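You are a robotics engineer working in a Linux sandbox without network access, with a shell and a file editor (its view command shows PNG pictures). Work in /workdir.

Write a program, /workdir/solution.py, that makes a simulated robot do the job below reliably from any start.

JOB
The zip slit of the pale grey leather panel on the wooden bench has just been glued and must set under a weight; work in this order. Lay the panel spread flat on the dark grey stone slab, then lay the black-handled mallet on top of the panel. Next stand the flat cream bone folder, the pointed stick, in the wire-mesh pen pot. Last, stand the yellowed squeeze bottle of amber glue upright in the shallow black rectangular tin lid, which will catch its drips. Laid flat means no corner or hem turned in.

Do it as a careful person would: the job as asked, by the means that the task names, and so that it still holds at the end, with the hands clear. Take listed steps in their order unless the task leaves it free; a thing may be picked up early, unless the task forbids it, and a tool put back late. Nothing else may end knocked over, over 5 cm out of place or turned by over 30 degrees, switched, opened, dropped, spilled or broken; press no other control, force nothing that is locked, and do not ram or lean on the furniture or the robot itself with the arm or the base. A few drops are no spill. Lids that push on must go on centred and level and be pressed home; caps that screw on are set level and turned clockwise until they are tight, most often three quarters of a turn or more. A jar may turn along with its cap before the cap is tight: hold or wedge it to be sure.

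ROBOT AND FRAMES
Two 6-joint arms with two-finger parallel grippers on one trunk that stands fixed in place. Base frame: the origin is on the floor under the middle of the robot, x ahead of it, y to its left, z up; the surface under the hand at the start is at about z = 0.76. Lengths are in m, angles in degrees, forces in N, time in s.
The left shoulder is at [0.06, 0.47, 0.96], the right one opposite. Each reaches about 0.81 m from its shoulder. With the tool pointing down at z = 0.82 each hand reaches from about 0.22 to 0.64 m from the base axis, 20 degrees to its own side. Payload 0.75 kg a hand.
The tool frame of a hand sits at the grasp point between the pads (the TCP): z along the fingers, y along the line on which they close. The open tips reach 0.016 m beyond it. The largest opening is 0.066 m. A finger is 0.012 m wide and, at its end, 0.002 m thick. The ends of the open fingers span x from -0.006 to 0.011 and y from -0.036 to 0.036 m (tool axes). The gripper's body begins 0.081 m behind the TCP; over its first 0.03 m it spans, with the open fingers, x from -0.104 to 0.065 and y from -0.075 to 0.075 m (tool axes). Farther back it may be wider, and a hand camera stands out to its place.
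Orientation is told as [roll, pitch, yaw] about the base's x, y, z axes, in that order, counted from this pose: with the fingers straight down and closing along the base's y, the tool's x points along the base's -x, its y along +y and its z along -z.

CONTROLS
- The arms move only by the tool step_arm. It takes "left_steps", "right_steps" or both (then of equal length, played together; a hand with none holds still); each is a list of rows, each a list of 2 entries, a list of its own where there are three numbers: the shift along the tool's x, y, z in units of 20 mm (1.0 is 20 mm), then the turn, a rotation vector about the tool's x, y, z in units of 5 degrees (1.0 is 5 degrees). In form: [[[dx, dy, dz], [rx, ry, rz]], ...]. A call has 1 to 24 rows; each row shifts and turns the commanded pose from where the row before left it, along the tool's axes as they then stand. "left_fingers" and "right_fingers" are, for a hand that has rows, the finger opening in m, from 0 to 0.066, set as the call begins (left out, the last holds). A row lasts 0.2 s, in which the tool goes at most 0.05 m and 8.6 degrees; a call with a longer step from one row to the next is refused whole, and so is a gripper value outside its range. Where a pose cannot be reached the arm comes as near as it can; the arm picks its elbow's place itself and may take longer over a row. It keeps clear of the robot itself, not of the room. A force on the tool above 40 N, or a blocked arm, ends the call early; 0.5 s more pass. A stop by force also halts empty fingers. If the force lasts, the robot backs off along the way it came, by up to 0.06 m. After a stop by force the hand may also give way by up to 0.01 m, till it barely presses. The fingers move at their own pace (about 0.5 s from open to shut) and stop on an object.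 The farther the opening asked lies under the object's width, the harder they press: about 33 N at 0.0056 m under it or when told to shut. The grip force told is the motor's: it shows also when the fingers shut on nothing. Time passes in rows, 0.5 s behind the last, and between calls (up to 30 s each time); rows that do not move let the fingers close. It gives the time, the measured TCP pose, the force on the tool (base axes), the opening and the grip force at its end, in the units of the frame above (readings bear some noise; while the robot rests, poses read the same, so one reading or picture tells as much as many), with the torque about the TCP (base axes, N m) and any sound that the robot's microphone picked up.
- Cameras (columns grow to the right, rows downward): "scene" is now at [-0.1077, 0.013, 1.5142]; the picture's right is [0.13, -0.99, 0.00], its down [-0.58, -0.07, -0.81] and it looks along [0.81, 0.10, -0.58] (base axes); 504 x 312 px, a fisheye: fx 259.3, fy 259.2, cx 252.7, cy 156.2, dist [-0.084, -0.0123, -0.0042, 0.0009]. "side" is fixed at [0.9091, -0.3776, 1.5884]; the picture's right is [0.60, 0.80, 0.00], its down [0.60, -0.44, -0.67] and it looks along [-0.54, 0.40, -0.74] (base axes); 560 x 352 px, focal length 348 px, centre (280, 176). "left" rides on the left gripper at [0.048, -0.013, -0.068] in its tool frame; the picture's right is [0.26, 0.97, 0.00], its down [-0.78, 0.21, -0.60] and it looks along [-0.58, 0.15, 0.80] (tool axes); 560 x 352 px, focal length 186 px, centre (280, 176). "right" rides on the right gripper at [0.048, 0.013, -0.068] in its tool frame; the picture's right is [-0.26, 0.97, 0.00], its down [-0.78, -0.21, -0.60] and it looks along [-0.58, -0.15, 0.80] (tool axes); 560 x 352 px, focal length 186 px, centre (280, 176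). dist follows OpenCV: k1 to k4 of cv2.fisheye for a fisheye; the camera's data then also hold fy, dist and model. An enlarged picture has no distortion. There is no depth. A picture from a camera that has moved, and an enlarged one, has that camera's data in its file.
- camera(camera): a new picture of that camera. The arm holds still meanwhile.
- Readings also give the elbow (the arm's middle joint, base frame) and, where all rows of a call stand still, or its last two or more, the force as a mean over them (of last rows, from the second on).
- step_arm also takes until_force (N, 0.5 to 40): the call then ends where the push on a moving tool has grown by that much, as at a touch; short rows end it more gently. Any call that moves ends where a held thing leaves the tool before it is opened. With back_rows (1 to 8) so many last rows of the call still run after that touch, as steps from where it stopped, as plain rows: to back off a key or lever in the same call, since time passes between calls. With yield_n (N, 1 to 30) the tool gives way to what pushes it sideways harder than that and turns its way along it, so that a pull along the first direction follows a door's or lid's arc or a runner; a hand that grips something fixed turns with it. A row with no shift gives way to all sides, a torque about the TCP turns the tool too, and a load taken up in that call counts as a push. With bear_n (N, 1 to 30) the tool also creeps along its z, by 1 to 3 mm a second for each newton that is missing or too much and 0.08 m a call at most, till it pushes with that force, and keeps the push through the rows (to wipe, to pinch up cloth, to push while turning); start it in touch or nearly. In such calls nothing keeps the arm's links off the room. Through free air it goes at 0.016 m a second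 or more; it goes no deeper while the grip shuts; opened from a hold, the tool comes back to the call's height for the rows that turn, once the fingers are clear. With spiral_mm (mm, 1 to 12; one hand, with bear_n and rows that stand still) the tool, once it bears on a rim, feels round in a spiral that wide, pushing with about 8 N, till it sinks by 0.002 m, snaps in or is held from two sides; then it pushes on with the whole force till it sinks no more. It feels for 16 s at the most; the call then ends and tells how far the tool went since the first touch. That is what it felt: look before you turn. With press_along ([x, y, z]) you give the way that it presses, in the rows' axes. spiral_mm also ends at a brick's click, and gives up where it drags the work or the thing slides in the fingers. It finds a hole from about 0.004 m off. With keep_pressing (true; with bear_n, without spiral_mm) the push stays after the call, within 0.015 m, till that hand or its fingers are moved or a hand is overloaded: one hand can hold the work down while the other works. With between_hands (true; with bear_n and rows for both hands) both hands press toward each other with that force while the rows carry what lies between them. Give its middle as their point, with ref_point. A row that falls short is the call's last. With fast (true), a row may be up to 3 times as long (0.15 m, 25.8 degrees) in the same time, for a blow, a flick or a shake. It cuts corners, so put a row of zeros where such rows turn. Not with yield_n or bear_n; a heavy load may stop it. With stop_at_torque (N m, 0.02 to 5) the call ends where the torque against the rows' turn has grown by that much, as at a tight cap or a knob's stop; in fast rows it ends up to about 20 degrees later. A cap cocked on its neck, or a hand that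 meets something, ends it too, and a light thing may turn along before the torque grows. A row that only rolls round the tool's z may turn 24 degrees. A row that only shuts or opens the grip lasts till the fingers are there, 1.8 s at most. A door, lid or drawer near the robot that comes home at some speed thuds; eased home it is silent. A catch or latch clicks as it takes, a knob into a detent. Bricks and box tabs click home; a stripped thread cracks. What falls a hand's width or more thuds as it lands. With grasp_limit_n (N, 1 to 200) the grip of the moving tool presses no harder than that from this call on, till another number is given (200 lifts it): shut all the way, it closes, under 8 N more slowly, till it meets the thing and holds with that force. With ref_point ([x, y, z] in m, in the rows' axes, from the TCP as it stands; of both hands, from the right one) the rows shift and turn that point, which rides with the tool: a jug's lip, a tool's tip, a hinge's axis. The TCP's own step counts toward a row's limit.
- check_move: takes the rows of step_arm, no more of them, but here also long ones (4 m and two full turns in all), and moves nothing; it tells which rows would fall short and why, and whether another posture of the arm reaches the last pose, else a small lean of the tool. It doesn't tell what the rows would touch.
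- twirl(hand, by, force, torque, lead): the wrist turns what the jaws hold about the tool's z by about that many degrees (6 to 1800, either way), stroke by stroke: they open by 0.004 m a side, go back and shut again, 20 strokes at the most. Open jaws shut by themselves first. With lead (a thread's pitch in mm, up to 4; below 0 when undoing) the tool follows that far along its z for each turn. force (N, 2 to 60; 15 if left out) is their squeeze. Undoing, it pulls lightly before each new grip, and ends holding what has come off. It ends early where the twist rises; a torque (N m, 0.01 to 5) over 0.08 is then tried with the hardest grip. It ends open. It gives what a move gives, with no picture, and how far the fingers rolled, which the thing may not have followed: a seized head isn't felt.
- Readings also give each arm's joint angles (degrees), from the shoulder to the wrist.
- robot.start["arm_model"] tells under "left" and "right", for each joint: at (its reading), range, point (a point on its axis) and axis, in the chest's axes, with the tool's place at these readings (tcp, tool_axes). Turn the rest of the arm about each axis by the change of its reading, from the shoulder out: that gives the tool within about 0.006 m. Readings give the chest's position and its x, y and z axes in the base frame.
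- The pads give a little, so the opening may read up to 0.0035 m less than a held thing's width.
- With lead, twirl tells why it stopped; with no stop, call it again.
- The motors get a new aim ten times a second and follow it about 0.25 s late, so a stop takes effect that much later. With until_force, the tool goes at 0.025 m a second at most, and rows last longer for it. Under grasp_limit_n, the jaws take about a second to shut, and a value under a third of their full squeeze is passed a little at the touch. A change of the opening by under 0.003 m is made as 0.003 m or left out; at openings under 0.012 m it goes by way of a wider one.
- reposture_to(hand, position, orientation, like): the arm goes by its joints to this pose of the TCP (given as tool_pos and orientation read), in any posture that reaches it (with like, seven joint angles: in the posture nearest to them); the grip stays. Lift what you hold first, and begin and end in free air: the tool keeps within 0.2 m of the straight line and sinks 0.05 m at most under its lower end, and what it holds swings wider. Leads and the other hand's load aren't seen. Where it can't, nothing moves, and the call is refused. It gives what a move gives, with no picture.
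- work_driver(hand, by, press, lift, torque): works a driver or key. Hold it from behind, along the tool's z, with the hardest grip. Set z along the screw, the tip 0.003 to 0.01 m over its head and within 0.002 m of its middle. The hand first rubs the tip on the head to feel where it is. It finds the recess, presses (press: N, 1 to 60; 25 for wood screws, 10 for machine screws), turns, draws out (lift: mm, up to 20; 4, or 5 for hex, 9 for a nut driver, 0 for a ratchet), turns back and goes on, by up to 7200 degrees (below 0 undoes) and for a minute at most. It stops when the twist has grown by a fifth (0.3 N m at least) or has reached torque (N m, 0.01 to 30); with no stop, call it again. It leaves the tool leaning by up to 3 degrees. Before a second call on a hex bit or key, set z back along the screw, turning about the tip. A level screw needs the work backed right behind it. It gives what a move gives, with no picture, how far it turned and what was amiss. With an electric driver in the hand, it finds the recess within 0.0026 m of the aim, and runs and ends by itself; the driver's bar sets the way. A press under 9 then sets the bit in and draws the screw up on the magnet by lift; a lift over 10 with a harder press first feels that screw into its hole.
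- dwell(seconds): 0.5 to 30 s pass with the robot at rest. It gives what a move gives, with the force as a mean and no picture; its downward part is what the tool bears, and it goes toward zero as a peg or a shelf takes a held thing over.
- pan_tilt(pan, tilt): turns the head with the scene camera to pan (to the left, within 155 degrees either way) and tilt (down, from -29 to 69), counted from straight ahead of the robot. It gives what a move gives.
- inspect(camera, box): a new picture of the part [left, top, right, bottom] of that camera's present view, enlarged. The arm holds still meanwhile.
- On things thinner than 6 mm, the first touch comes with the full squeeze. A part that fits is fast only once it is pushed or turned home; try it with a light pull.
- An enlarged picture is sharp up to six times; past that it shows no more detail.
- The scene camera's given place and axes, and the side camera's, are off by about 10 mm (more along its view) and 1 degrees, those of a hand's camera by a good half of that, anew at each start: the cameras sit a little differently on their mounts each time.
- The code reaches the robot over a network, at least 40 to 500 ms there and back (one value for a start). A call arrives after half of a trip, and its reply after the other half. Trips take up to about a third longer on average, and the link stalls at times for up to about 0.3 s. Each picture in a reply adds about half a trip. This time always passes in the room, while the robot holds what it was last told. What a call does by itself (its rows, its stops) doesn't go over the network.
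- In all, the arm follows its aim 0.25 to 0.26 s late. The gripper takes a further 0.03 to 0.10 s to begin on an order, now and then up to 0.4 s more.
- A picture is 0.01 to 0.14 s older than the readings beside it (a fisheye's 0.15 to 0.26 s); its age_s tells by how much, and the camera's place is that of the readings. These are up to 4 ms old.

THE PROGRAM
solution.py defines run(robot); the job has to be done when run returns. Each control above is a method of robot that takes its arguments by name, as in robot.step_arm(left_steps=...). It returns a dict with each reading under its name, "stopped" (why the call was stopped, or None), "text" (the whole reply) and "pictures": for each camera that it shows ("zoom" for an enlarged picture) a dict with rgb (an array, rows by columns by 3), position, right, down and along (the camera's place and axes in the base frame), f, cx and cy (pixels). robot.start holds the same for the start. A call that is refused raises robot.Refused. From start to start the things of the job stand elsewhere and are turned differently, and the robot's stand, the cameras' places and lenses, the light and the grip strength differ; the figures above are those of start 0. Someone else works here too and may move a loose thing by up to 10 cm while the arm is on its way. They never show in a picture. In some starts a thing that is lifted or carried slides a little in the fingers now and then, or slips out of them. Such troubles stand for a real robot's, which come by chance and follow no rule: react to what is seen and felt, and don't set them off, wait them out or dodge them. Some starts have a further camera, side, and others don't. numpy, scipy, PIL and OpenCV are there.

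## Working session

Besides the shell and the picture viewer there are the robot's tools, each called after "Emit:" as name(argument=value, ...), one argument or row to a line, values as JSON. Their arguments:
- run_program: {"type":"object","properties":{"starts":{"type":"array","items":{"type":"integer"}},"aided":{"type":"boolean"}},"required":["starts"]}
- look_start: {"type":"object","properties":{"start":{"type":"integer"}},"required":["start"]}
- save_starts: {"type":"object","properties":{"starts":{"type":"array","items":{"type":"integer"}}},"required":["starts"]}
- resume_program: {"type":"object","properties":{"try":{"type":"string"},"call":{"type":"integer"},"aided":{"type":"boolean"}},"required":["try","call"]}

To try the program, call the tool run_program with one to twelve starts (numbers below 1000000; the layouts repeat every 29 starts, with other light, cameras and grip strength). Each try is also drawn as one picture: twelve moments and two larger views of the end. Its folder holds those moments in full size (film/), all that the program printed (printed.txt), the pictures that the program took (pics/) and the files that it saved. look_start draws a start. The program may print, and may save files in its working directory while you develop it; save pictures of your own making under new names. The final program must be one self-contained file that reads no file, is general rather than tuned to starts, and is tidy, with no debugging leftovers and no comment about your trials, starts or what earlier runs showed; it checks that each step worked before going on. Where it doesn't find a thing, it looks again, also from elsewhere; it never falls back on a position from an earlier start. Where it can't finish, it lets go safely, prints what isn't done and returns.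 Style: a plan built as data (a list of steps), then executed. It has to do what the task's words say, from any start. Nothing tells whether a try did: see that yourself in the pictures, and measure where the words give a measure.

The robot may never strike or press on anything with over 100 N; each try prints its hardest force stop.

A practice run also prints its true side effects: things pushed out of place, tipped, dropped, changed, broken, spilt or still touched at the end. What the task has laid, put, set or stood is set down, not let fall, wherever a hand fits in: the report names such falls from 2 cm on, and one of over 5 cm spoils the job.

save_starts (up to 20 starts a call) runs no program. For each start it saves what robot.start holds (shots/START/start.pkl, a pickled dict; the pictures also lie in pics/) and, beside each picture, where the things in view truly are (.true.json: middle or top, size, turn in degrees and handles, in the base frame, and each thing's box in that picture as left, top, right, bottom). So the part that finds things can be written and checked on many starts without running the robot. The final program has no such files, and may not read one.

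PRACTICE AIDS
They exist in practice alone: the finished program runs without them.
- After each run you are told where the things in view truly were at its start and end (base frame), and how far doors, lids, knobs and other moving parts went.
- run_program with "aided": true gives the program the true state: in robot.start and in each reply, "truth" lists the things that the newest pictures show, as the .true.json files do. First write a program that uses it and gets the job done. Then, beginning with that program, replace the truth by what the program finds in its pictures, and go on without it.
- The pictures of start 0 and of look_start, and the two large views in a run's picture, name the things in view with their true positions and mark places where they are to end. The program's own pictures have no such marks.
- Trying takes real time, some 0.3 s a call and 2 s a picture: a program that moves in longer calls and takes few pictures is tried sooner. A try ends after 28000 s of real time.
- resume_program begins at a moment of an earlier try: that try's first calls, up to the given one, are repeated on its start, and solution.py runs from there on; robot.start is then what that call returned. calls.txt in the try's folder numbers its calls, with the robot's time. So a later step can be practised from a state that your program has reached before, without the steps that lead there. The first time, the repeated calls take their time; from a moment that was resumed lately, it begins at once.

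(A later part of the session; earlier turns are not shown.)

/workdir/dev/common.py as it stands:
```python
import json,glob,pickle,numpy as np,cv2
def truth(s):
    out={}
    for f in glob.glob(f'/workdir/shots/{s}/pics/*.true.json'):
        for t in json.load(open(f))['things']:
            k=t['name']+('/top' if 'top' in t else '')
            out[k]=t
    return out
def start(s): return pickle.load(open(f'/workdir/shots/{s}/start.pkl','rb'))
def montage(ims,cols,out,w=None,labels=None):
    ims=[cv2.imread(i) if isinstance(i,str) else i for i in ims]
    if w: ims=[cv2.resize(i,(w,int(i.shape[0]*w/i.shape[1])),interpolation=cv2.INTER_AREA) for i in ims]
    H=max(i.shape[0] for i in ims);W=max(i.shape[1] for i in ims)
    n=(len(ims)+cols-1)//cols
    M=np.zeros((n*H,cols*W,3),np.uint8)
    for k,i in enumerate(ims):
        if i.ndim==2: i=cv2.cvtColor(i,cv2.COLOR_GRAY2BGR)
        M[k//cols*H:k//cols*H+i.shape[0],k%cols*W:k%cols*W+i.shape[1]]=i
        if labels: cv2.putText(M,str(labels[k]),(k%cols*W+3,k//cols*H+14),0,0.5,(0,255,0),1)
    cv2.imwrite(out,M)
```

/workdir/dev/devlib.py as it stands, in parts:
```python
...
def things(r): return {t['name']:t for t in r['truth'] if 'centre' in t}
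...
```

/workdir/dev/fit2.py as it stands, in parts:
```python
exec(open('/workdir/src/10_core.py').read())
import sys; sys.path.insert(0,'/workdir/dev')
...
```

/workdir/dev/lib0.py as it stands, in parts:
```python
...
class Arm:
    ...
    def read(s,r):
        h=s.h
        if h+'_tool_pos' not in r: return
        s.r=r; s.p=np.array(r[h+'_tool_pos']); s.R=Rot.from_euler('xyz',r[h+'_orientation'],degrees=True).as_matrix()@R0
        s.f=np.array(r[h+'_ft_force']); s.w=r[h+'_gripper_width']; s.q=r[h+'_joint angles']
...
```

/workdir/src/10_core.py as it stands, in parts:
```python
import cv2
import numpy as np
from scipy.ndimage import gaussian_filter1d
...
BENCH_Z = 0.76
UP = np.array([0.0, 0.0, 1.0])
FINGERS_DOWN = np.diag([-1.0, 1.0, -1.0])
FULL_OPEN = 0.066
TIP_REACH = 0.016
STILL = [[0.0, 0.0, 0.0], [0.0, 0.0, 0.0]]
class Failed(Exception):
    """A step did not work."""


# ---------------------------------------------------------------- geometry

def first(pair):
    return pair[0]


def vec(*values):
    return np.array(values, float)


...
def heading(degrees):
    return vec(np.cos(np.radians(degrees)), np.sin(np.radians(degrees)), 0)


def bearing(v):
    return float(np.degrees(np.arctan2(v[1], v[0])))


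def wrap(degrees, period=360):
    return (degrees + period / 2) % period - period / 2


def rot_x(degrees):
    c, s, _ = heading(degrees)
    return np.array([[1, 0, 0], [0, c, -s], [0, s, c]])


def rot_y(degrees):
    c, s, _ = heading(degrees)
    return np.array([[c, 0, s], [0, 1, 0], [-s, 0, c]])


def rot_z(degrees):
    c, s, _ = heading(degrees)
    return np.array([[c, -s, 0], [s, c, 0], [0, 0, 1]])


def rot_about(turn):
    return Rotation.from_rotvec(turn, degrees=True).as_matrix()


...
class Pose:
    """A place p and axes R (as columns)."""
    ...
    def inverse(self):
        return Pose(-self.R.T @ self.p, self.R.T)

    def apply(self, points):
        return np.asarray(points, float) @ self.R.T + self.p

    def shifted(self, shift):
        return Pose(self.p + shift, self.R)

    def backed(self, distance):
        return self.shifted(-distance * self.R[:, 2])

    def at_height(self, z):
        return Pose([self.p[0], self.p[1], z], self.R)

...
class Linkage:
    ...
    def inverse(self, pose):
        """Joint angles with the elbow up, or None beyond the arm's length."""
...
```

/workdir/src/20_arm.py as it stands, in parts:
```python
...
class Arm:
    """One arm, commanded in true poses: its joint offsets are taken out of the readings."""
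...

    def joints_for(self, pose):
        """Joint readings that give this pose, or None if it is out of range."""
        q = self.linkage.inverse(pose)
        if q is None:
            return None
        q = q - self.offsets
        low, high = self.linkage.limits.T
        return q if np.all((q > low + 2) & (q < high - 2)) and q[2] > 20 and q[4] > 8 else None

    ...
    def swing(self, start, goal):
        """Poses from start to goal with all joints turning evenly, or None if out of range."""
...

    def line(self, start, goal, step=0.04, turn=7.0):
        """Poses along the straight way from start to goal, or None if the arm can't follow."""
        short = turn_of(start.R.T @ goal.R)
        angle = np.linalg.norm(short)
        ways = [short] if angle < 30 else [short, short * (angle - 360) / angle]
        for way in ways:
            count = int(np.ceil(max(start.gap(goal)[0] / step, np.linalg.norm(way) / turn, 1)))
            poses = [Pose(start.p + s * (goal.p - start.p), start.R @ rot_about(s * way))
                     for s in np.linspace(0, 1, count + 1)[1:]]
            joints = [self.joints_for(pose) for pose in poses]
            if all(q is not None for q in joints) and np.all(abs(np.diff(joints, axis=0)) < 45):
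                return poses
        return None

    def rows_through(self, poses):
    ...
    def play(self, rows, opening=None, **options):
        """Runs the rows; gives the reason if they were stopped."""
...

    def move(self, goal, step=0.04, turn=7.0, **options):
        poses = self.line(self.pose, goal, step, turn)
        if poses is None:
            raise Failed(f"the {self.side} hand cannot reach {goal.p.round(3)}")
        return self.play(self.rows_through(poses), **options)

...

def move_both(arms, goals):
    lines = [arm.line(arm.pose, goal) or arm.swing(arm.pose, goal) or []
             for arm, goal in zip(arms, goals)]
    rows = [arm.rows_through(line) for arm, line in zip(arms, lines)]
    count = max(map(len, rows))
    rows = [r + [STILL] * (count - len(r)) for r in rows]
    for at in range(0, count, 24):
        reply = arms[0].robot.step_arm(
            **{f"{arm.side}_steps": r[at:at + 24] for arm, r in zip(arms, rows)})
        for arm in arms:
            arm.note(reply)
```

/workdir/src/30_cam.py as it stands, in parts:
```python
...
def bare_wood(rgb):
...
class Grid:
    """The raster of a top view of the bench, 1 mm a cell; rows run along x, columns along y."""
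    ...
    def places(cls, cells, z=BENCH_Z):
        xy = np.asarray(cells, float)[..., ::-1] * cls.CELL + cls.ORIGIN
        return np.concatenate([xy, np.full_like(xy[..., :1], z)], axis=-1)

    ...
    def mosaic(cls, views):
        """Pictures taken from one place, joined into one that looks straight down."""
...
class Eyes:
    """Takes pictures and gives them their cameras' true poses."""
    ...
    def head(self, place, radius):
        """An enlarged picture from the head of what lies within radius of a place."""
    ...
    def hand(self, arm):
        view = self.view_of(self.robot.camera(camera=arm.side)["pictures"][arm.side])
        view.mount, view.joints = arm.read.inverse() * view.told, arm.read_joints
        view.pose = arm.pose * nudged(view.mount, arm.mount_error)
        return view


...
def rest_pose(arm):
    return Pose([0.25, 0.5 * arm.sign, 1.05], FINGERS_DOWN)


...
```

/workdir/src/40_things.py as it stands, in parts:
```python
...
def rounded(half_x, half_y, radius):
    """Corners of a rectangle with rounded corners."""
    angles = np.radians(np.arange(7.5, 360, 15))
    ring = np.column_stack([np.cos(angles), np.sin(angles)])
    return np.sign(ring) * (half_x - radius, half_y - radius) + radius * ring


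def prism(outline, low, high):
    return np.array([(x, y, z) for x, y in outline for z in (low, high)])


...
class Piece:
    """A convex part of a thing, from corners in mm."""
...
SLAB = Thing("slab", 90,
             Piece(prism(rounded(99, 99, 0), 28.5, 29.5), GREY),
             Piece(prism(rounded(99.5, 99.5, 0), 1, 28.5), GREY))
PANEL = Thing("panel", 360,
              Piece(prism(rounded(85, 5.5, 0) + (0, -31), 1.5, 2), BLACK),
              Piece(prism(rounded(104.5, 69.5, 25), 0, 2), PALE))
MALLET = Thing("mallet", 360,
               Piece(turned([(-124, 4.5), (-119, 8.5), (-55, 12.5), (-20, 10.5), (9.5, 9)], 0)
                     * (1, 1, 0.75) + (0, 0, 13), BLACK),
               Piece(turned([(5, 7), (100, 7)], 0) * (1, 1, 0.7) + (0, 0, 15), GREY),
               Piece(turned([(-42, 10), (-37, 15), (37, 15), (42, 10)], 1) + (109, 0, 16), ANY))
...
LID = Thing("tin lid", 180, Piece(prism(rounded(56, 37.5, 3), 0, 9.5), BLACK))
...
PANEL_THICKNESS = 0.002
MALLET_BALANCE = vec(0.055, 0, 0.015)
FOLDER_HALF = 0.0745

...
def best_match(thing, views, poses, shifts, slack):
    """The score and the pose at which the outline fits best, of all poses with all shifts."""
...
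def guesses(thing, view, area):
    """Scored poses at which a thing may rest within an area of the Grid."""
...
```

```bash
cd /workdir && cat > src/50_scene.py <<'E'


# ---------------------------------------------------------------- keeping track of the things

def lattice(reach, step, *axes):
    """All shifts along these axes, in steps, out to reach either way."""
    marks = np.arange(-reach, reach + step / 2, step)
    return np.array(list(product(marks, repeat=len(axes)))) @ np.array(axes)


def turned_about(pose, point, turn):
    pivot = Pose(point, rot_about(turn))
    return pivot * pose.shifted(-pivot.p)


class Scene:
    """Where the things were last seen."""

    def __init__(self, arms, eyes):
        self.arms, self.eyes = arms, eyes
        self.poses, self.support = {}, {}
        self.top_view = None

    def __getitem__(self, thing):
        if thing not in self.poses:
            raise Failed(f"the {thing.name} was not found")
        return self.poses[thing]

    def without(self, *things):
        return {thing: pose for thing, pose in self.poses.items() if thing not in things}

    def inset(self, thing, point):
        """How far a point lies inside a thing's outline, seen from above."""
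        if thing not in self.poses:
            return -np.inf
        piece = thing.pieces[-1]
        walls = abs(piece.normals[:, 2]) < 0.5
        local = self[thing].inverse().apply(point) * (1, 1, 0)
        return -(local @ piece.normals[walls].T + piece.depths[walls]).max(axis=-1)

    def ground(self, thing, pose):
        """The height of the surface on which a thing rests at this place."""
        weight = pose.apply(MALLET_BALANCE) if thing is MALLET else pose.p
        if thing is not SLAB and self.inset(SLAB, weight) > 0:
            on_panel = thing is not PANEL and self.inset(PANEL, weight) > 0
            return SLAB_TOP + PANEL_THICKNESS * on_panel
        return BENCH_Z + FLOOR_THICKNESS * (thing is BOTTLE and self.inset(LID, weight) > 0)

    def locate(self, thing, guess, views):
        """Fits a resting thing near a guessed pose, and keeps the result if the pictures bear it out."""
        ray = views[0].pose.p - guess.p
        guess = guess.shifted(ray / ray[2] * (self.ground(thing, guess) - guess.p[2]))
        poses = [guess * Pose([0, 0, 0], rot_z(yaw)) for yaw in (0, -2.5, 2.5, -5, 5)[:thing.period]]
        _, guess = best_match(thing, views, poses, lattice(0.012, 0.002, *np.eye(3)[:2]), 0.002)
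        pose, support = fit(thing, guess, views, RESTING, self.without(thing))
        if support < (0.45 if thing is PANEL else 0.65):
            return False
        self.poses[thing], self.support[thing] = pose, support
        return True

    def search(self, thing, view, area):
        for score, guess in sorted(guesses(thing, view, area), key=first, reverse=True)[:3]:
            if score > 0.3 and self.locate(thing, guess, [view]):
                return True
        return False

    def survey(self, needed):
        """Looks over the whole bench; what is needed and not seen is sought with the hands' cameras."""
        self.top_view = Grid.mosaic(self.eyes.survey())
        wood = cv2.erode(np.uint8(bare_wood(self.top_view.rgb)), np.ones((9, 9), np.uint8))
        bench = cv2.fillConvexPoly(wood * 0, cv2.convexHull(cv2.findNonZero(wood)), 1) > 0
        for thing in THINGS:
            if thing in self.poses and not self.locate(thing, self[thing], [self.top_view]):
                del self.poses[thing]
        for thing in THINGS:
            if thing not in self.poses:
                self.search(thing, self.top_view, bench)

    def views_of(self, thing, pose, arm):
        return [self.eyes.head(pose.apply(thing.middle), thing.radius + 0.04), self.eyes.hand(arm)]

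    def confirm(self, thing, arm):
        """The thing's pose, from a fresh look with the head and a hand."""
        if not self.locate(thing, self[thing], self.views_of(thing, self[thing], arm)):
            raise Moved(f"the {thing.name} is no longer where it was")
        return self[thing]

    def grip_seen(self, thing, arm, grip):
        """The tool's pose on the thing that it holds, as the cameras show it now."""
        tool = arm.pose
        guess = tool * grip.inverse()
        views = self.views_of(thing, guess, arm)
        poses = [turned_about(guess, tool.p, angle * tool.R[:, 1]) for angle in range(-42, 43, 3)]
        _, guess = best_match(thing, views, poses, lattice(0.018, 0.003, *tool.R.T[::2]), 0.003)
        pose, support = fit(thing, guess, views, LOOSE, self.without(thing))
        return pose.inverse() * tool if support > 0.6 else grip


# ---------------------------------------------------------------- planning

APPROACH = 0.06
LIFT = 0.03
BASE_PLATE = Piece(prism(rounded(165, 700, 0), 700, 830), ANY)


def clearance(balls, obstacles):
    """The narrowest gap between these balls and the things or the robot's base."""
    middles, radii = balls[:, :3], balls[:, 3]
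    gaps = [np.min(BASE_PLATE.distance(middles) - radii)]
    for thing, pose in obstacles.items():
        near = np.linalg.norm(middles - pose.apply(thing.middle), axis=1) < thing.radius + 0.1
        if near.any():
            gaps.append(np.min(thing.distance(pose, middles[near]) - radii[near]))
    return min(gaps)


def awkwardness(arm, pose, opening, obstacles):
    """The cost of gripping or letting go at this pose; infinite where it can't be done."""
    stops = pose, pose.backed(APPROACH / 2), pose.backed(APPROACH), pose.shifted(1.5 * LIFT * UP)
    bend = 180
    for stop in stops:
        q = arm.joints_for(stop, margin=6)
        if q is None:
            return np.inf
        bend = min(bend, q[2])
    balls = np.vstack([arm.balls(stop, opening) for stop in stops])
    body = balls[balls[:, 3] > 0.015]
    gap = min(clearance(balls, obstacles), np.min(body[:, 2] - body[:, 3]) - BENCH_Z)
    return np.inf if gap < 0.002 else 2000 * max(0.02 - gap, 0) + max(45 - bend, 0)


def choose(picks, targets, opening, obstacles):
    """The cheapest arm, grip and target, from costed (arm, grip) picks and costed targets."""
    options = sorted(((pick_cost + cost, arm, grip, target) for pick_cost, arm, grip in picks
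                      for cost, target in targets), key=first)
    lowest, best = np.inf, None
    for cost, arm, grip, target in options:
        if cost >= lowest:
            break
        cost += awkwardness(arm, target * grip, opening, obstacles)
        if cost < lowest:
            lowest, best = cost, (arm, grip, target)
    return best


def raised(arm, pose, height):
    """The pose at this height at least, drawn in toward the shoulder as far as the reach asks."""
    pose = pose.at_height(max(pose.p[2], height))
    inward = heading(bearing(arm.linkage.shoulder - pose.p))
    tries = (pose.shifted(distance * inward) for distance in np.arange(0, 0.2, 0.01))
    return next((pose for pose in tries if arm.joints_for(pose, margin=4) is not None), pose)


def chained(legs):
    return None if None in legs else [pose for leg in legs for pose in leg]


def empty_route(arm, start, goal, obstacles):
    """Poses that take an empty hand over the top of everything."""
    routes = []
    for height in (0.99, 1.04, 0.94):
        up, over = raised(arm, start, height), raised(arm, goal, height)
        for across in (arm.line, arm.swing):
            poses = chained([arm.line(start, up) or arm.swing(start, up), across(up, over),
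                             arm.line(over, goal)])
            if poses:
                gap = clearance(np.vstack([arm.balls(pose, 0.04) for pose in poses]), obstacles)
                routes.append((len(poses) + 3000 * max(0.025 - gap, 0), poses))
    if not routes:
        raise Failed(f"the {arm.side} hand has no way to {goal.p.round(2)}")
    return min(routes, key=first)[1]


def loaded_route(arm, start, goal, thing, grip, obstacles):
    """Poses that carry a thing as low as is clear, or None."""
    load = grip.inverse().apply(thing.skin)

    def gap_along(poses):
        balls = [np.vstack([arm.balls(pose, 0.03), np.pad(pose.apply(load), ((0, 0), (0, 1)))])
                 for pose in poses]
        return clearance(np.vstack(balls), obstacles)

    wanted = min(0.025, gap_along([start, goal]) - 0.003)
    aside = heading(bearing(goal.p - start.p) + 90)
    for height in min(start.p[2], goal.p[2]) + np.arange(0, 0.3, 0.02):
        up, over = raised(arm, start, height), raised(arm, goal, height)
        for bulge in (0, 0.06, -0.06, 0.12, -0.12):
            poses = chained([arm.line(start, up, 0.02), arm.line(up, over, 0.02, 5, bulge * aside),
                             arm.line(over, goal, 0.02)])
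            if poses and gap_along(poses) > wanted:
                return poses
    return None


def grip_at(point, yaw, pitch, roll=0, depth=0.0):
    """A tool pose that has this point between the pads, depth beyond the TCP.

    The fingers lean toward the bearing yaw by pitch and sideways by roll. Both ways round.
    """
    axes = rot_z(yaw) @ rot_x(roll) @ rot_y(-pitch) @ FINGERS_DOWN
    return [Pose(point, axes @ rot_z(flip)).backed(depth) for flip in (0, 180)]


def tip_height(grip, opening):
    """The height of the lowest corner of the open fingertips."""
    corners = list(product((-0.006, 0.006), (-opening / 2 - 0.002, opening / 2 + 0.002), [TIP_REACH]))
    return grip.apply(corners)[:, 2].min()


def low_grips(point, opening, height, pitches, rolls=(0,)):
    """Costed grips across a lying thing, with the fingertips this high over its ground."""
    return [(abs(pitch) + 2 * abs(roll), grip.backed((tip_height(grip, opening) - height) / grip.R[2, 2]))
            for pitch in pitches for roll in rolls for grip in grip_at(point, 0, pitch, roll)]


def level(place, yaw):
    return Pose(place, rot_z(yaw))


OPENING = {PANEL: 0.04, MALLET: 0.036, FOLDER: 0.034, BOTTLE: 0.056}
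GRIPS = {
    MALLET: low_grips(MALLET_BALANCE, OPENING[MALLET], 0.003, range(-40, 41, 10), range(-24, 25, 8)),
    FOLDER: [(35 - pitch, grip) for pitch in range(0, 36, 7)
             for _, grip in low_grips([-0.056, 0, 0.004], OPENING[FOLDER], 0.0005, [pitch])],
    BOTTLE: [(abs(pitch - 20) / 2, grip) for yaw in range(0, 360, 20) for pitch in (10, 20, 35, 50, 65)
             for grip in grip_at([0, 0, 0.112], yaw, pitch, depth=0.007)],
}
E
cat > src/60_job.py <<'E'


# ---------------------------------------------------------------- moving things

class Job:
    """The robot's arms, its cameras and what they have seen, with the moves that all steps share."""

    def __init__(self, robot):
        self.arms = [Arm(robot, side) for side in ("left", "right")]
        self.eyes = Eyes(robot, self.arms)
        self.scene = Scene(self.arms, self.eyes)

    def travel(self, arm, goal, opening=None):
        arm.follow(empty_route(arm, arm.pose, goal, self.scene.poses), opening=opening)

    def rest(self):
        for arm in self.arms:
            if arm.pose.gap(rest_pose(arm))[0] > 0.04:
                self.travel(arm, rest_pose(arm))

    def plan_move(self, thing, source, targets):
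        """The arm, grip and target with which a thing goes from source to a target in one go."""
        obstacles = self.scene.without(thing, PANEL)
        picks = [(cost + awkwardness(arm, source * grip, OPENING[thing], obstacles), arm, grip)
                 for arm in self.arms for cost, grip in GRIPS[thing]]
        return choose([pick for pick in picks if pick[0] < np.inf], targets, OPENING[thing], obstacles)

    def free_spots(self, thing, near):
        """Places of bare bench with room for a thing, the nearest first."""
        wood = cv2.medianBlur(np.uint8(bare_wood(self.scene.top_view.rgb)), 7)
        room = cv2.distanceTransform(wood, cv2.DIST_L2, 3) * Grid.CELL
        wanted = np.linalg.norm(thing.corners[:, :2], axis=1).max() + 0.02
        spots = Grid.places(30 * np.argwhere(room[::30, ::30] > wanted)[:, ::-1])
        return sorted(spots, key=lambda spot: np.linalg.norm(spot - near))

    def plan_relay(self, thing, targets):
        """A move to a free spot from which the thing can then be taken to a target."""
        for spot in self.free_spots(thing, vec(0.55, 0, BENCH_Z))[:20]:
            stops = [level(spot, yaw) for yaw in range(0, 360, 30)]
            if thing.period == 1:
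                stops *= bool(self.plan_move(thing, stops[0], targets))
            else:
                stops = [stop for stop in stops if self.plan_move(thing, stop, targets)]
            move = stops and self.plan_move(thing, self.scene[thing], [(0, stop) for stop in stops])
            if move:
                return move
        raise Failed(f"the {thing.name} is out of reach")

    def reach_for(self, arm, thing, grip, opening, short=0.0):
        """Brings the open hand to its grip, watching on the way that the thing stays in place."""
        self.travel(arm, (self.scene[thing] * grip).backed(APPROACH), opening)
        for back in (0.032, 0.012):
            arm.move((self.scene.confirm(thing, arm) * grip).backed(back), step=0.012)
        arm.move((self.scene[thing] * grip).backed(short + 0.004), step=0.004)
        arm.move((self.scene[thing] * grip).backed(short), step=0.002)

    def pick_up(self, arm, thing, grip):
        self.reach_for(arm, thing, grip, OPENING[thing])
        arm.fingers(0.0)
        arm.check_hold(thing)
        start = self.scene[thing] * grip
        arm.move(start.shifted(LIFT * UP), step=0.008)
        arm.move(start.shifted(LIFT * UP), step=0.008)
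        arm.check_hold(thing)

    def carry(self, arm, thing, grip, goal):
        poses = loaded_route(arm, arm.pose, goal, thing, grip, self.scene.without(thing))
        if poses is None:
            raise Failed(f"there is no clear way for the {thing.name}")
        arm.follow(poses)
        arm.check_hold(thing)

    def set_down(self, arm, thing, goal):
        """Lowers what the hand holds till it bears on its ground, and lets go."""
        arm.move(goal.shifted(0.016 * UP), step=0.008)
        arm.move(goal.shifted(0.009 * UP), step=0.004)
        for _ in range(3):
            arm.touch(goal.shifted(-0.004 * UP), 3)
            if arm.pose.p[2] < goal.p[2] + 0.002:
                break
        arm.fingers(OPENING[thing])
        arm.move(goal.backed(APPROACH), step=0.015)

    def move_thing(self, thing, base, targets, hover=LIFT):
        """Takes a thing to the best of the targets, which are costed poses in the axes of base."""
        placed = [(cost, self.scene[base] * target) for cost, target in targets]
        move = self.plan_move(thing, self.scene[thing], placed)
        arm, grip, target = move or self.plan_relay(thing, placed)
        self.pick_up(arm, thing, grip)
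        seen = self.scene.grip_seen(thing, arm, grip)
        self.carry(arm, thing, seen, (target * grip).shifted((hover if move else LIFT) * UP))
        if move:
            on_base = self.scene[base].inverse() * target
            target = self.scene.confirm(base, arm) * on_base
        seen = self.scene.grip_seen(thing, arm, seen)
        self.set_down(arm, thing, target * seen)
        self.scene.poses[thing] = target


# ---------------------------------------------------------------- the panel

PINCH_SPOT = vec(0.085, 0.012, PANEL_THICKNESS)


def panel_target(scene):
    """The middle of the slab, along the side of it that is nearest to the panel's own bearing."""
    yaw = bearing(scene[PANEL].R[:, 0])
    yaw += wrap(bearing(scene[SLAB].R[:, 0]) - yaw, 90)
    return level(scene[SLAB].p, yaw).at_height(SLAB_TOP)


def pull_panel_onto_slab(job):
    scene = job.scene
    panel, slab = scene[PANEL], scene[SLAB].at_height(SLAB_TOP)
    end = np.sign(panel.inverse().apply(slab.p)[0])
    spot = PINCH_SPOT * (end, 1, 1)
    obstacles = scene.without(PANEL, SLAB)
    grips = low_grips(spot, OPENING[PANEL], PANEL_THICKNESS, (0, -12, 12, -24, 24))
    picks = [(3 * cost + awkwardness(arm, panel * grip, OPENING[PANEL], obstacles), arm, grip)
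             for arm in job.arms for cost, grip in grips]
    course = bearing(slab.p - panel.apply(-spot))
    targets = [slab * level([0, 0, 0], yaw) for yaw in range(0, 360, 90)]
    targets = [(2 * abs(wrap(bearing(end * target.R[:, 0]) - course)) + abs(pitch) + 1000 * short,
                turned_about(target, target.apply(spot), pitch * target.R[:, 1]).shifted(-end * short * target.R[:, 0]))
               for target in targets for pitch in (0, -12, 12, -24, 24) for short in (0, 0.02, 0.04)]
    move = choose(picks, targets, OPENING[PANEL], obstacles)
    if not move:
        raise Failed("the panel is out of reach")
    arm, grip, target = move
    job.reach_for(arm, PANEL, grip, OPENING[PANEL], short=0.001)
    arm.press(22)
    arm.fingers(0.0)
    start, goal = scene[PANEL] * grip, target * grip
    arm.move(start.at_height(SLAB_TOP + 0.07), step=0.012)
    arm.check_hold(PANEL)
    ahead = heading(bearing(end * target.R[:, 0]))
    arm.move(goal.shifted(0.05 * UP - 0.12 * ahead), step=0.012, turn=4)
    arm.move(goal.shifted(0.035 * UP - 0.03 * ahead), step=0.012, turn=4)
    arm.move(goal.shifted(0.02 * UP), step=0.008, turn=4)
    arm.move(goal.shifted(0.004 * UP), step=0.008, turn=4)
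    arm.fingers(OPENING[PANEL])
    arm.move(goal.backed(APPROACH), step=0.015)


def panel_is_on_slab(scene):
    return scene.inset(SLAB, scene[PANEL].p) > 0.04


def centre_panel(job):
    scene = job.scene
    panel, target = scene[PANEL], panel_target(scene)
    obstacles = scene.without(PANEL, SLAB)
    grips = [(cost, level([0, 0.012, 0], 90) * grip)
             for cost, grip in low_grips([0, 0, PANEL_THICKNESS], 0.04, PANEL_THICKNESS, (0, -12, 12, -24, 24))]
    picks = [(cost + awkwardness(arm, panel * grip, 0.04, obstacles), arm, grip)
             for arm in job.arms for cost, grip in grips]
    arm, grip, target = choose(picks, [(0, target)], 0.04, obstacles)
    job.reach_for(arm, PANEL, grip, 0.04, short=0.001)
    arm.play([STILL] * 3, bear_n=4)
    arm.move((target * grip).at_height(arm.pose.p[2]), step=0.004, turn=2, bear_n=4)
    arm.move(arm.pose.backed(APPROACH), step=0.015)


def panel_lies_flat(scene):
    distance, angle = scene[PANEL].gap(panel_target(scene))
    return distance < 0.008 and angle < 5 and scene.support[PANEL] > 0.7


# ---------------------------------------------------------------- mallet, folder and bottle

def lay_mallet(job):
    targets = [(0, level([0, -0.015, PANEL_THICKNESS], yaw) * Pose([-0.04, 0, 0])) for yaw in (0, 180)]
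    job.move_thing(MALLET, PANEL, targets)


def mallet_is_on_panel(scene):
    return scene.inset(PANEL, scene[MALLET].apply([[0, 0, 0], [0.109, 0, 0]])).min() > 0.012


def stand_folder(job):
    targets = [(0, Pose([0, 0, FLOOR_THICKNESS], rot_z(yaw) @ rot_y(90 - 17)) * Pose([-FOLDER_HALF, 0, -0.0035]))
               for yaw in range(0, 360, 15)]
    job.move_thing(FOLDER, POT, targets, hover=0.12)


def folder_is_in_pot(scene):
    return FOLDER not in scene.poses


def stand_bottle(job):
    job.move_thing(BOTTLE, LID, [(0, level([0, 0, FLOOR_THICKNESS], yaw)) for yaw in range(0, 360, 20)])


def bottle_is_in_lid(scene):
    return scene.inset(LID, scene[BOTTLE].p) > 0.03


# ---------------------------------------------------------------- the plan

Step = namedtuple("Step", "what things do check")

PLAN = [
    Step("bring the panel onto the slab", (PANEL, SLAB), pull_panel_onto_slab, panel_is_on_slab),
    Step("lay the panel flat in the middle of the slab", (PANEL, SLAB), centre_panel, panel_lies_flat),
    Step("lay the mallet on the panel", (MALLET, PANEL), lay_mallet, mallet_is_on_panel),
    Step("stand the bone folder in the pen pot", (FOLDER, POT), stand_folder, folder_is_in_pot),
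    Step("stand the glue bottle in the tin lid", (BOTTLE, LID), stand_bottle, bottle_is_in_lid),
]
E
python3 - <<'E'
s=open('/workdir/src/10_core.py').read()
s=s.replace("import cv2\n","from collections import namedtuple\nfrom itertools import product\n\nimport cv2\n",1)
s=s.replace('''    """A step did not work."""
''','''    """A step did not work."""


class Moved(Failed):
    """A thing is not where it was last seen."""
''').replace("TIP_REACH = 0.016","TIP_REACH = 0.0155")
open('/workdir/src/10_core.py','w').write(s)
s=open('/workdir/src/20_arm.py').read()
s=s.replace('def joints_for(self, pose):','def joints_for(self, pose, margin=1):')
s=s.replace("        return q if np.all((q > low + 2) & (q < high - 2)) and q[2] > 20 and q[4] > 8 else None","        return q if min(*(q - low), *(high - q), q[2] - 19, q[4] - 7) > margin else None")
s=s.replace('''    def line(self, start, goal, step=0.04, turn=7.0):
        """Poses along the straight way from start to goal, or None if the arm can't follow."""''','''    def line(self, start, goal, step=0.04, turn=7.0, bulge=0.0):
        """Poses along a straight or bulging way from start to goal, or None if the arm can't follow."""''')
s=s.replace('''            count = int(np.ceil(max(start.gap(goal)[0] / step, np.linalg.norm(way) / turn, 1)))
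            poses = [Pose(start.p + s * (goal.p - start.p), start.R @ rot_about(s * way))
''','''            count = int(max(length / step, np.linalg.norm(way) / turn)) + 1
            poses = [Pose(start.p + s * (goal.p - start.p) + 4 * s * (1 - s) * bulge,
                          start.R @ rot_about(s * way))
''').replace("        for way in ways:\n","        length = np.linalg.norm(goal.p - start.p + 3 * bulge)\n        for way in ways:\n")
old=s[s.index("    def move(self"):s.index("def move_both")]
s=s.replace(old,'''    def way_to(self, goal, step, turn):
        poses = self.line(self.pose, goal, step, turn)
        if poses is None:
            raise Failed(f"the {self.side} hand cannot reach {goal.p.round(3)}")
        return poses

    def follow(self, poses, **options):
        stopped = self.play(self.rows_through(poses), **options)
        if stopped:
            raise Failed(f"the {self.side} arm was stopped: {stopped}")

    def move(self, goal, step=0.04, turn=7.0, **options):
        self.follow(self.way_to(goal, step, turn), **options)

    def touch(self, goal, force):
        """Creeps toward goal till the push has grown by force."""
        self.play(self.rows_through(self.way_to(goal, 0.0025, 2)), until_force=force)

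    def press(self, force):
        """Bears down with this force, evenly on both fingertips."""
        for _ in range(10):
            tilt = np.degrees(self.pose.R[2, 1])
            if abs(tilt) < 0.12 and self.force[2] > force - 2:
                break
            sink = np.clip((force - self.force[2]) / 2500, -0.003, 0.005)
            self.play([[(-sink / 0.02 * self.pose.R[2]).tolist(), [1.3 * tilt / 5, 0, 0]]])

    def fingers(self, opening, **options):
        return self.play([STILL] * 5, opening, **options)

    def check_hold(self, thing):
        if self.opening < 0.0008:
            raise Failed(f"the {thing.name} is not in the {self.side} hand")


''')
open('/workdir/src/20_arm.py','w').write(s)
E
cat > dev/plantest.py <<'E'
import sys,time; sys.path.insert(0,'/workdir/dev')
from common import *
for f in sorted(glob.glob('/workdir/src/*.py')): exec(compile(open(f).read(),f,'exec'))
np.set_printoptions(precision=2,suppress=True,linewidth=220)
NAMES={SLAB:'granite slab',PANEL:'bag panel in work',LID:'lift-off lid of the ink pad',POT:'pen pot',BOTTLE:'used glue bottle',MALLET:'two-faced mallet',FOLDER:'blunt bone folder'}
class Fake:
    def __init__(s,st): s.start=st
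LOG=[]
def follow(a,poses,**o): a.read_joints=a.linkage.inverse(poses[-1]); a.read=poses[-1]
Arm.follow=follow; Arm.play=lambda *a,**k:None; Arm.press=Arm.check_hold=lambda *a,**k:None
Arm.touch=lambda a,g,f: a.move(g)
Eyes.__init__=lambda *a:None
Scene.confirm=lambda s,t,*a:s[t]; Scene.grip_seen=lambda s,t,a,g:g
def tilt(P): return round(np.degrees(np.arccos(np.clip(-P.R[2,2],-1,1))))
def spots(job,thing,near):
    S=[vec(x,y,.76) for x in np.arange(.3,.8,.03) for y in np.arange(-.4,.25,.03)]; w=np.linalg.norm(thing.corners[:,:2],axis=1).max()+.02
    return sorted([p for p in S if clearance(np.array([[*p[:2],.77,0]]),job.scene.poses)>w],key=lambda p:np.linalg.norm(p-near))
Job.free_spots=spots
_rf=Job.reach_for
def rf(job,a,t,g,*r,**k): LOG.append('%s%d/%d'%(a.side[0],tilt(g),abs(np.degrees(g.R[2,1])))); _rf(job,a,t,g,*r,**k)
Job.reach_for=rf
_lr=loaded_route
def loaded_route(arm,s,g,t,grip,ob):
    r=_lr(arm,s,g,t,grip,ob)
    if r: LOG.append('h%d n%d'%(100*(max((p*grip.inverse()).apply(t.corners)[:,2].min() for p in r)-.76),len(r)))
    return r
rng=np.random.default_rng(int(sys.argv[2]) if len(sys.argv)>2 else 0)
for s in eval(sys.argv[1]):
    T=truth(s); job=Job(Fake(start(s))); sc=job.scene; out=[]
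    for t in THINGS: tr=T[NAMES[t]]; sc.poses[t]=level([*tr['centre'][:2],.76],tr.get('yaw',9)+90*(t in(MALLET,PANEL)))
    if len(sys.argv)>2:
        for t in THINGS:
            for _ in range(20):
                P=sc[t].shifted(heading(rng.uniform(0,360))*rng.uniform(.04,.1))
                if rng.random()<.3: break
                if P.p[0]>.27 and clearance(np.pad(P.apply(t.skin),((0,0),(0,1))),sc.without(t))>.012: sc.poses[t]=P; break
    for a in job.arms: a.follow([rest_pose(a)])
    t0=time.time()
    for st in PLAN:
        LOG.clear()
        try:
            st.do(job); job.rest()
            if st.things[0] is PANEL: sc.poses[PANEL]=panel_target(sc)
            elif sc[st.things[0]].p[2]<.761: LOG.append('RELAY'); st.do(job); job.rest()
        except Failed as e:
            LOG.append('FAIL '+str(e))
            for a in job.arms: a.follow([rest_pose(a)])
        out.append(' '.join(LOG))
    print(s,' | '.join(out),'%.0fs'%(time.time()-t0))
E
python3 dev/plantest.py 'range(29)'
```

```text
0 l0/0 | l0/0 | l40/0 h6 n20 | l21/0 h20 n53 | l65/0 h3 n22 1s
1 r0/0 | l0/0 | r30/0 h6 n26 | FAIL the folder is out of reach | r50/0 h3 n25 1s
2 r0/0 | r0/0 | r20/0 h19 n42 | l0/0 h15 n31 | r35/0 h3 n22 1s
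3 r0/0 | l0/0 | r20/0 h6 n20 | l35/0 h23 n62 | l50/0 h3 n11 RELAY r35/0 h3 n18 1s
4 r0/0 | r0/0 | r31/23 h6 n30 | l28/0 FAIL there is no clear way for the folder | r35/0 h3 n17 1s
5 r0/0 | r0/0 | r20/0 h6 n21 | l21/0 h12 n26 | l35/0 h4 n11 RELAY r35/0 h3 n21 1s
6 r0/0 | l0/0 | r10/0 h6 n18 | l14/0 h12 n40 | r65/0 h3 n20 1s
7 r0/0 | r0/0 | r40/0 h6 n15 | l35/0 h20 n52 | l50/0 h3 n11 RELAY r35/0 h3 n27 1s
8 r0/0 | r0/0 | FAIL the mallet is out of reach | l21/0 h17 n30 | FAIL the glue bottle is out of reach 5s
9 r0/0 | r0/0 | r30/0 h11 n58 | l35/0 h19 n46 | r35/0 h3 n20 1s
10 r0/0 | l0/0 | r0/0 h6 n34 | l7/0 h15 n44 | l50/0 h3 n10 RELAY r35/0 h3 n18 2s
11 r0/0 | l0/0 | r24/23 h6 n21 | l0/0 h17 n37 | r50/0 h3 n25 1s
12 r0/0 | r0/0 | r30/0 h6 n26 | FAIL the folder is out of reach | l50/0 h3 n9 RELAY r35/0 h3 n30 1s
13 r0/0 | l0/0 | r30/0 h6 n17 | l35/0 h19 n46 | l50/0 h3 n10 RELAY r35/0 h3 n27 1s
14 r0/0 | l0/0 | FAIL the mallet is out of reach | l21/0 h12 n41 | r65/0 h6 n21 13s
15 r0/0 | l0/0 | r0/0 h6 n23 | l0/0 h15 n26 | r35/0 h3 n22 1s
16 r0/0 | r0/0 | r0/0 h6 n50 | l14/0 h12 n33 | r35/0 h3 n38 2s
17 l24/0 | l0/0 | r43/15 FAIL there is no clear way for the mallet | l35/0 h12 n40 | l20/0 h3 n22 RELAY r50/0 h6 n24 3s
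18 r0/0 | l0/0 | r10/0 h6 n53 | l21/0 FAIL there is no clear way for the folder | r65/0 h11 n36 1s
19 r0/0 | r0/0 | r30/0 h6 n53 | l14/0 h12 n26 | r50/0 h3 n23 1s
20 r0/0 | r0/0 | r0/0 h6 n23 | l35/0 h17 n39 | r50/0 h3 n25 1s
21 r0/0 | r0/0 | r43/15 FAIL there is no clear way for the mallet | l0/0 h12 n38 | r35/0 h3 n28 1sTraceback (most recent call last):
  File "/workdir/dev/plantest.py", line 30, in <module>
    for t in THINGS: tr=T[NAMES[t]]; sc.poses[t]=level([*tr['centre'][:2],.76],tr.get('yaw',9)+90*(t in(MALLET,PANEL)))
                        ~^^^^^^^^^^
KeyError: 'lift-off lid of the ink pad'
```

```bash
cd /workdir && python3 - <<'E'
import sys; sys.path.insert(0,'dev')
from common import *
N=['granite slab','bag panel in work','lift-off lid of the ink pad','pen pot','used glue bottle','two-faced mallet','blunt bone folder']
for s in (1,12,4,18,8,14,17,21,2,9,22):
    T=truth(s); print(s,*['%s(%.2f %.2f %d)'%(n.split()[-1 if 'lid' not in n else 1][:3],*T[n]['centre'][:2],T[n].get('yaw',9)+90*('mallet' in n)) for n in N if n in T])
print([s for s in range(40) if any(n not in truth(s) for n in N)])
E
```

```text
1 sla(0.32 0.02 174) wor(0.28 -0.27 9) lid(0.54 -0.34 -73) pot(0.51 0.25 -135) bot(0.50 0.12 7) mal(0.64 -0.06 217) fol(0.29 0.17 178)
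12 sla(0.36 -0.08 90) wor(0.33 -0.32 9) lid(0.47 -0.31 85) pot(0.50 0.22 100) bot(0.65 0.07 -45) mal(0.69 -0.13 180) fol(0.35 0.11 70)
4 sla(0.35 -0.06 -96) wor(0.33 -0.37 9) lid(0.45 -0.36 90) pot(0.53 0.09 175) bot(0.61 -0.11 55) mal(0.75 -0.28 140) fol(0.32 0.19 111)
18 sla(0.36 0.00 13) wor(0.33 -0.27 9) lid(0.47 -0.28 -90) pot(0.56 0.22 54) bot(0.58 0.07 66) mal(0.68 -0.25 172) fol(0.34 0.29 174)
8 sla(0.35 -0.06 -55) wor(0.33 -0.32 9) lid(0.47 -0.33 -90) pot(0.55 0.13 -98) bot(0.68 0.00 128) mal(0.74 -0.24 132) fol(0.36 0.14 4)
14 sla(0.40 0.01 -88) wor(0.33 -0.22 9) lid(0.46 -0.19 -89) pot(0.52 0.27 180) bot(0.61 0.05 10) mal(0.68 -0.16 104) fol(0.33 0.14 7)
17 sla(0.36 0.10 -160) wor(0.33 -0.22 9) lid(0.54 -0.32 109) pot(0.46 0.34 160) bot(0.56 0.27 -85) mal(0.67 -0.05 179) fol(0.44 0.26 2)
21 sla(0.34 -0.09 86) wor(0.28 -0.32 9) lid(0.40 -0.43 -96) pot(0.43 0.16 154) bot(0.51 0.04 -106) mal(0.76 -0.17 183) fol(0.26 0.11 -31)
2 sla(0.40 -0.03 106) wor(0.33 -0.37 9) lid(0.47 -0.38 -90) pot(0.52 0.16 -162) bot(0.62 -0.14 174) mal(0.73 -0.29 187) fol(0.30 0.18 25)
9 sla(0.35 -0.07 -90) wor(0.28 -0.32 9) lid(0.40 -0.32 88) pot(0.53 0.14 74) bot(0.59 -0.09 38) mal(0.71 -0.25 161) fol(0.31 0.21 -104)
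22 sla(0.37 -0.02 -160) wor(0.33 -0.27 9) pot(0.42 0.23 101) bot(0.52 0.23 170) mal(0.63 -0.11 234) fol(0.32 0.23 116)
[22]
```

```bash
cd /workdir && python3 - <<'E'
s=open('/workdir/src/60_job.py').read()
old=s[s.index("def lay_mallet"):s.index("def mallet_is_on_panel")]
s=s.replace(old,'''def lay_mallet(job):
    """Its weight goes over the panel's middle, its head near the slit, its handle out of the way."""
    scene, targets = job.scene, []
    for yaw in range(0, 360, 10):
        target = level([0, 0, PANEL_THICKNESS], yaw) * Pose([-0.045, 0, 0])
        off_slit = abs(target.apply(MALLET_HEAD)[1] - SLIT_SIDE)
        shadow = (scene[PANEL] * target).at_height(BENCH_Z).apply(MALLET.skin)
        room = clearance(as_balls(shadow), scene.without(MALLET, PANEL, SLAB))
        targets.append((500 * off_slit + 40 * target.R[1, 0] ** 4 + 1500 * max(0.08 - room, 0), target))
    job.move_thing(MALLET, PANEL, targets)


''').replace("[[0, 0, 0], [0.109, 0, 0]]","[MALLET.middle, MALLET_HEAD]")
open('/workdir/src/60_job.py','w').write(s)
s=open('/workdir/src/40_things.py').read()
s=s.replace("FOLDER_HALF =","MALLET_HEAD = vec(0.109, 0, 0.016)\nSLIT_SIDE = -0.031\nFOLDER_HALF =")
open('/workdir/src/40_things.py','w').write(s)
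s=open('/workdir/src/50_scene.py').read()
s=s.replace("np.pad(pose.apply(load), ((0, 0), (0, 1)))","as_balls(pose.apply(load))").replace("def clearance(","def as_balls(points):\n    return np.pad(points, ((0, 0), (0, 1)))\n\n\ndef clearance(")
s=s.replace("range(-24, 25, 8)","range(-40, 41, 8)").replace("MALLET: 0.036","MALLET: 0.03").replace("OPENING[MALLET], 0.003","OPENING[MALLET], 0.002")
open('/workdir/src/50_scene.py','w').write(s)
s=open('/workdir/dev/plantest.py').read()
s=s.replace("T=truth(s); job","T=truth(s); T.setdefault(NAMES[LID],dict(centre=[.47,-.3],yaw=90)); job")
s=s.replace("    return r\nrng","    else: LOG.append('%s %s'%(arm.joints_for(s).round(),arm.joints_for(g)))\n    return r\nrng")
open('/workdir/dev/plantest.py','w').write(s)
E
python3 dev/plantest.py 'range(29)' | cut -d'|' -f1,3-
```

```text
0 l0/0 | l40/0 h6 n20 | l21/0 h20 n53 | l65/0 h3 n22 2s
1 r0/0 | r30/0 h6 n21 | l28/0 h15 n51 | r50/0 h3 n27 1s
2 r0/0 | r20/0 h19 n44 | l0/0 h15 n31 | r35/0 h3 n22 2s
3 r0/0 | r20/0 h6 n20 | l35/0 h23 n62 | l50/0 h3 n11 RELAY r35/0 h3 n18 2s
4 r0/0 | r33/30 h6 n31 | l21/0 [ -53.   42.   79.    6.   80. -166.] [-47.9   31.06  67.71  45.87  48.37 115.82] FAIL there is no clear way for the folder | r35/0 h3 n17 1s
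5 r0/0 | r21/7 h6 n22 | l21/0 h12 n26 | l35/0 h4 n11 RELAY r35/0 h3 n21 1s
6 r0/0 | r10/0 h6 n18 | l14/0 h12 n40 | r65/0 h3 n20 1s
7 r0/0 | r40/0 h7 n23 | l35/0 h20 n52 | l50/0 h3 n11 RELAY r35/0 h3 n27 2s
8 r0/0 | r40/36 h6 n23 | l21/0 h17 n30 | FAIL the glue bottle is out of reach 2s
9 r0/0 | r30/0 h6 n46 | l35/0 h19 n46 | r35/0 h3 n20 1s
10 r0/0 | r0/0 h6 n20 | l7/0 h15 n44 | l50/0 h3 n10 RELAY r35/0 h3 n18 1s
11 r0/0 | r24/23 h6 n21 | l0/0 h17 n37 | r50/0 h3 n25 1s
12 r0/0 | r30/0 h6 n26 | l0/0 h12 n26 | l50/0 h3 n12 RELAY r35/0 h3 n32 1s
13 r0/0 | r30/0 h6 n18 | l35/0 h19 n46 | l50/0 h3 n10 RELAY r35/0 h3 n27 1s
14 r0/0 | r40/36 h7 n22 | l21/0 h12 n41 | r65/0 h3 n19 1s
15 r0/0 | r0/0 h6 n23 | l0/0 h15 n26 | r35/0 h3 n22 1s
16 r0/0 | r0/0 h6 n46 | l14/0 h12 n33 | r35/0 h3 n38 1s
17 l24/0 | r38/23 h6 n27 | l35/0 h12 n40 | l35/0 h4 n23 RELAY r35/0 h3 n18 1s
18 r0/0 | r10/0 h6 n47 | l21/0 [-25.  33.  95.  -7.  72. 164.] [-13.57  47.96  37.48 -52.22  98.65 -89.03] FAIL there is no clear way for the folder | r65/0 h11 n36 1s
19 r0/0 | r30/0 h6 n48 | l14/0 h12 n26 | r50/0 h3 n23 1s
20 r0/0 | r0/0 h6 n23 | l35/0 h17 n39 | r50/0 h3 n25 1s
21 r0/0 | r43/15 h6 n23 | l0/0 h12 n38 | r35/0 h3 n28 1s
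22 r0/0 | r20/0 h6 n21 | l35/0 h12 n26 | l35/0 h3 n16 RELAY r35/0 h3 n29 1s
23 r0/0 | r34/15 h6 n17 | l14/0 h12 n45 | l50/0 h3 n9 RELAY r35/0 h3 n17 1s
24 r0/0 | r10/0 h6 n20 | l35/0 h20 n54 | l35/0 h3 n11 RELAY r35/0 h3 n31 1s
25 r0/0 | r24/23 h6 n25 | l21/0 h17 n25 | r50/0 h3 n21 1s
26 l12/0 | r30/0 h6 n19 | l28/0 h17 n24 | l50/0 h3 n15 RELAY r35/0 h3 n22 1s
27 l12/0 | r40/0 h6 n24 | l35/0 h17 n28 | l35/0 h3 n12 RELAY r35/0 h3 n16 1s
28 r0/0 | r10/0 h7 n26 | l35/0 h17 n36 | r65/0 h3 n23 1s
```

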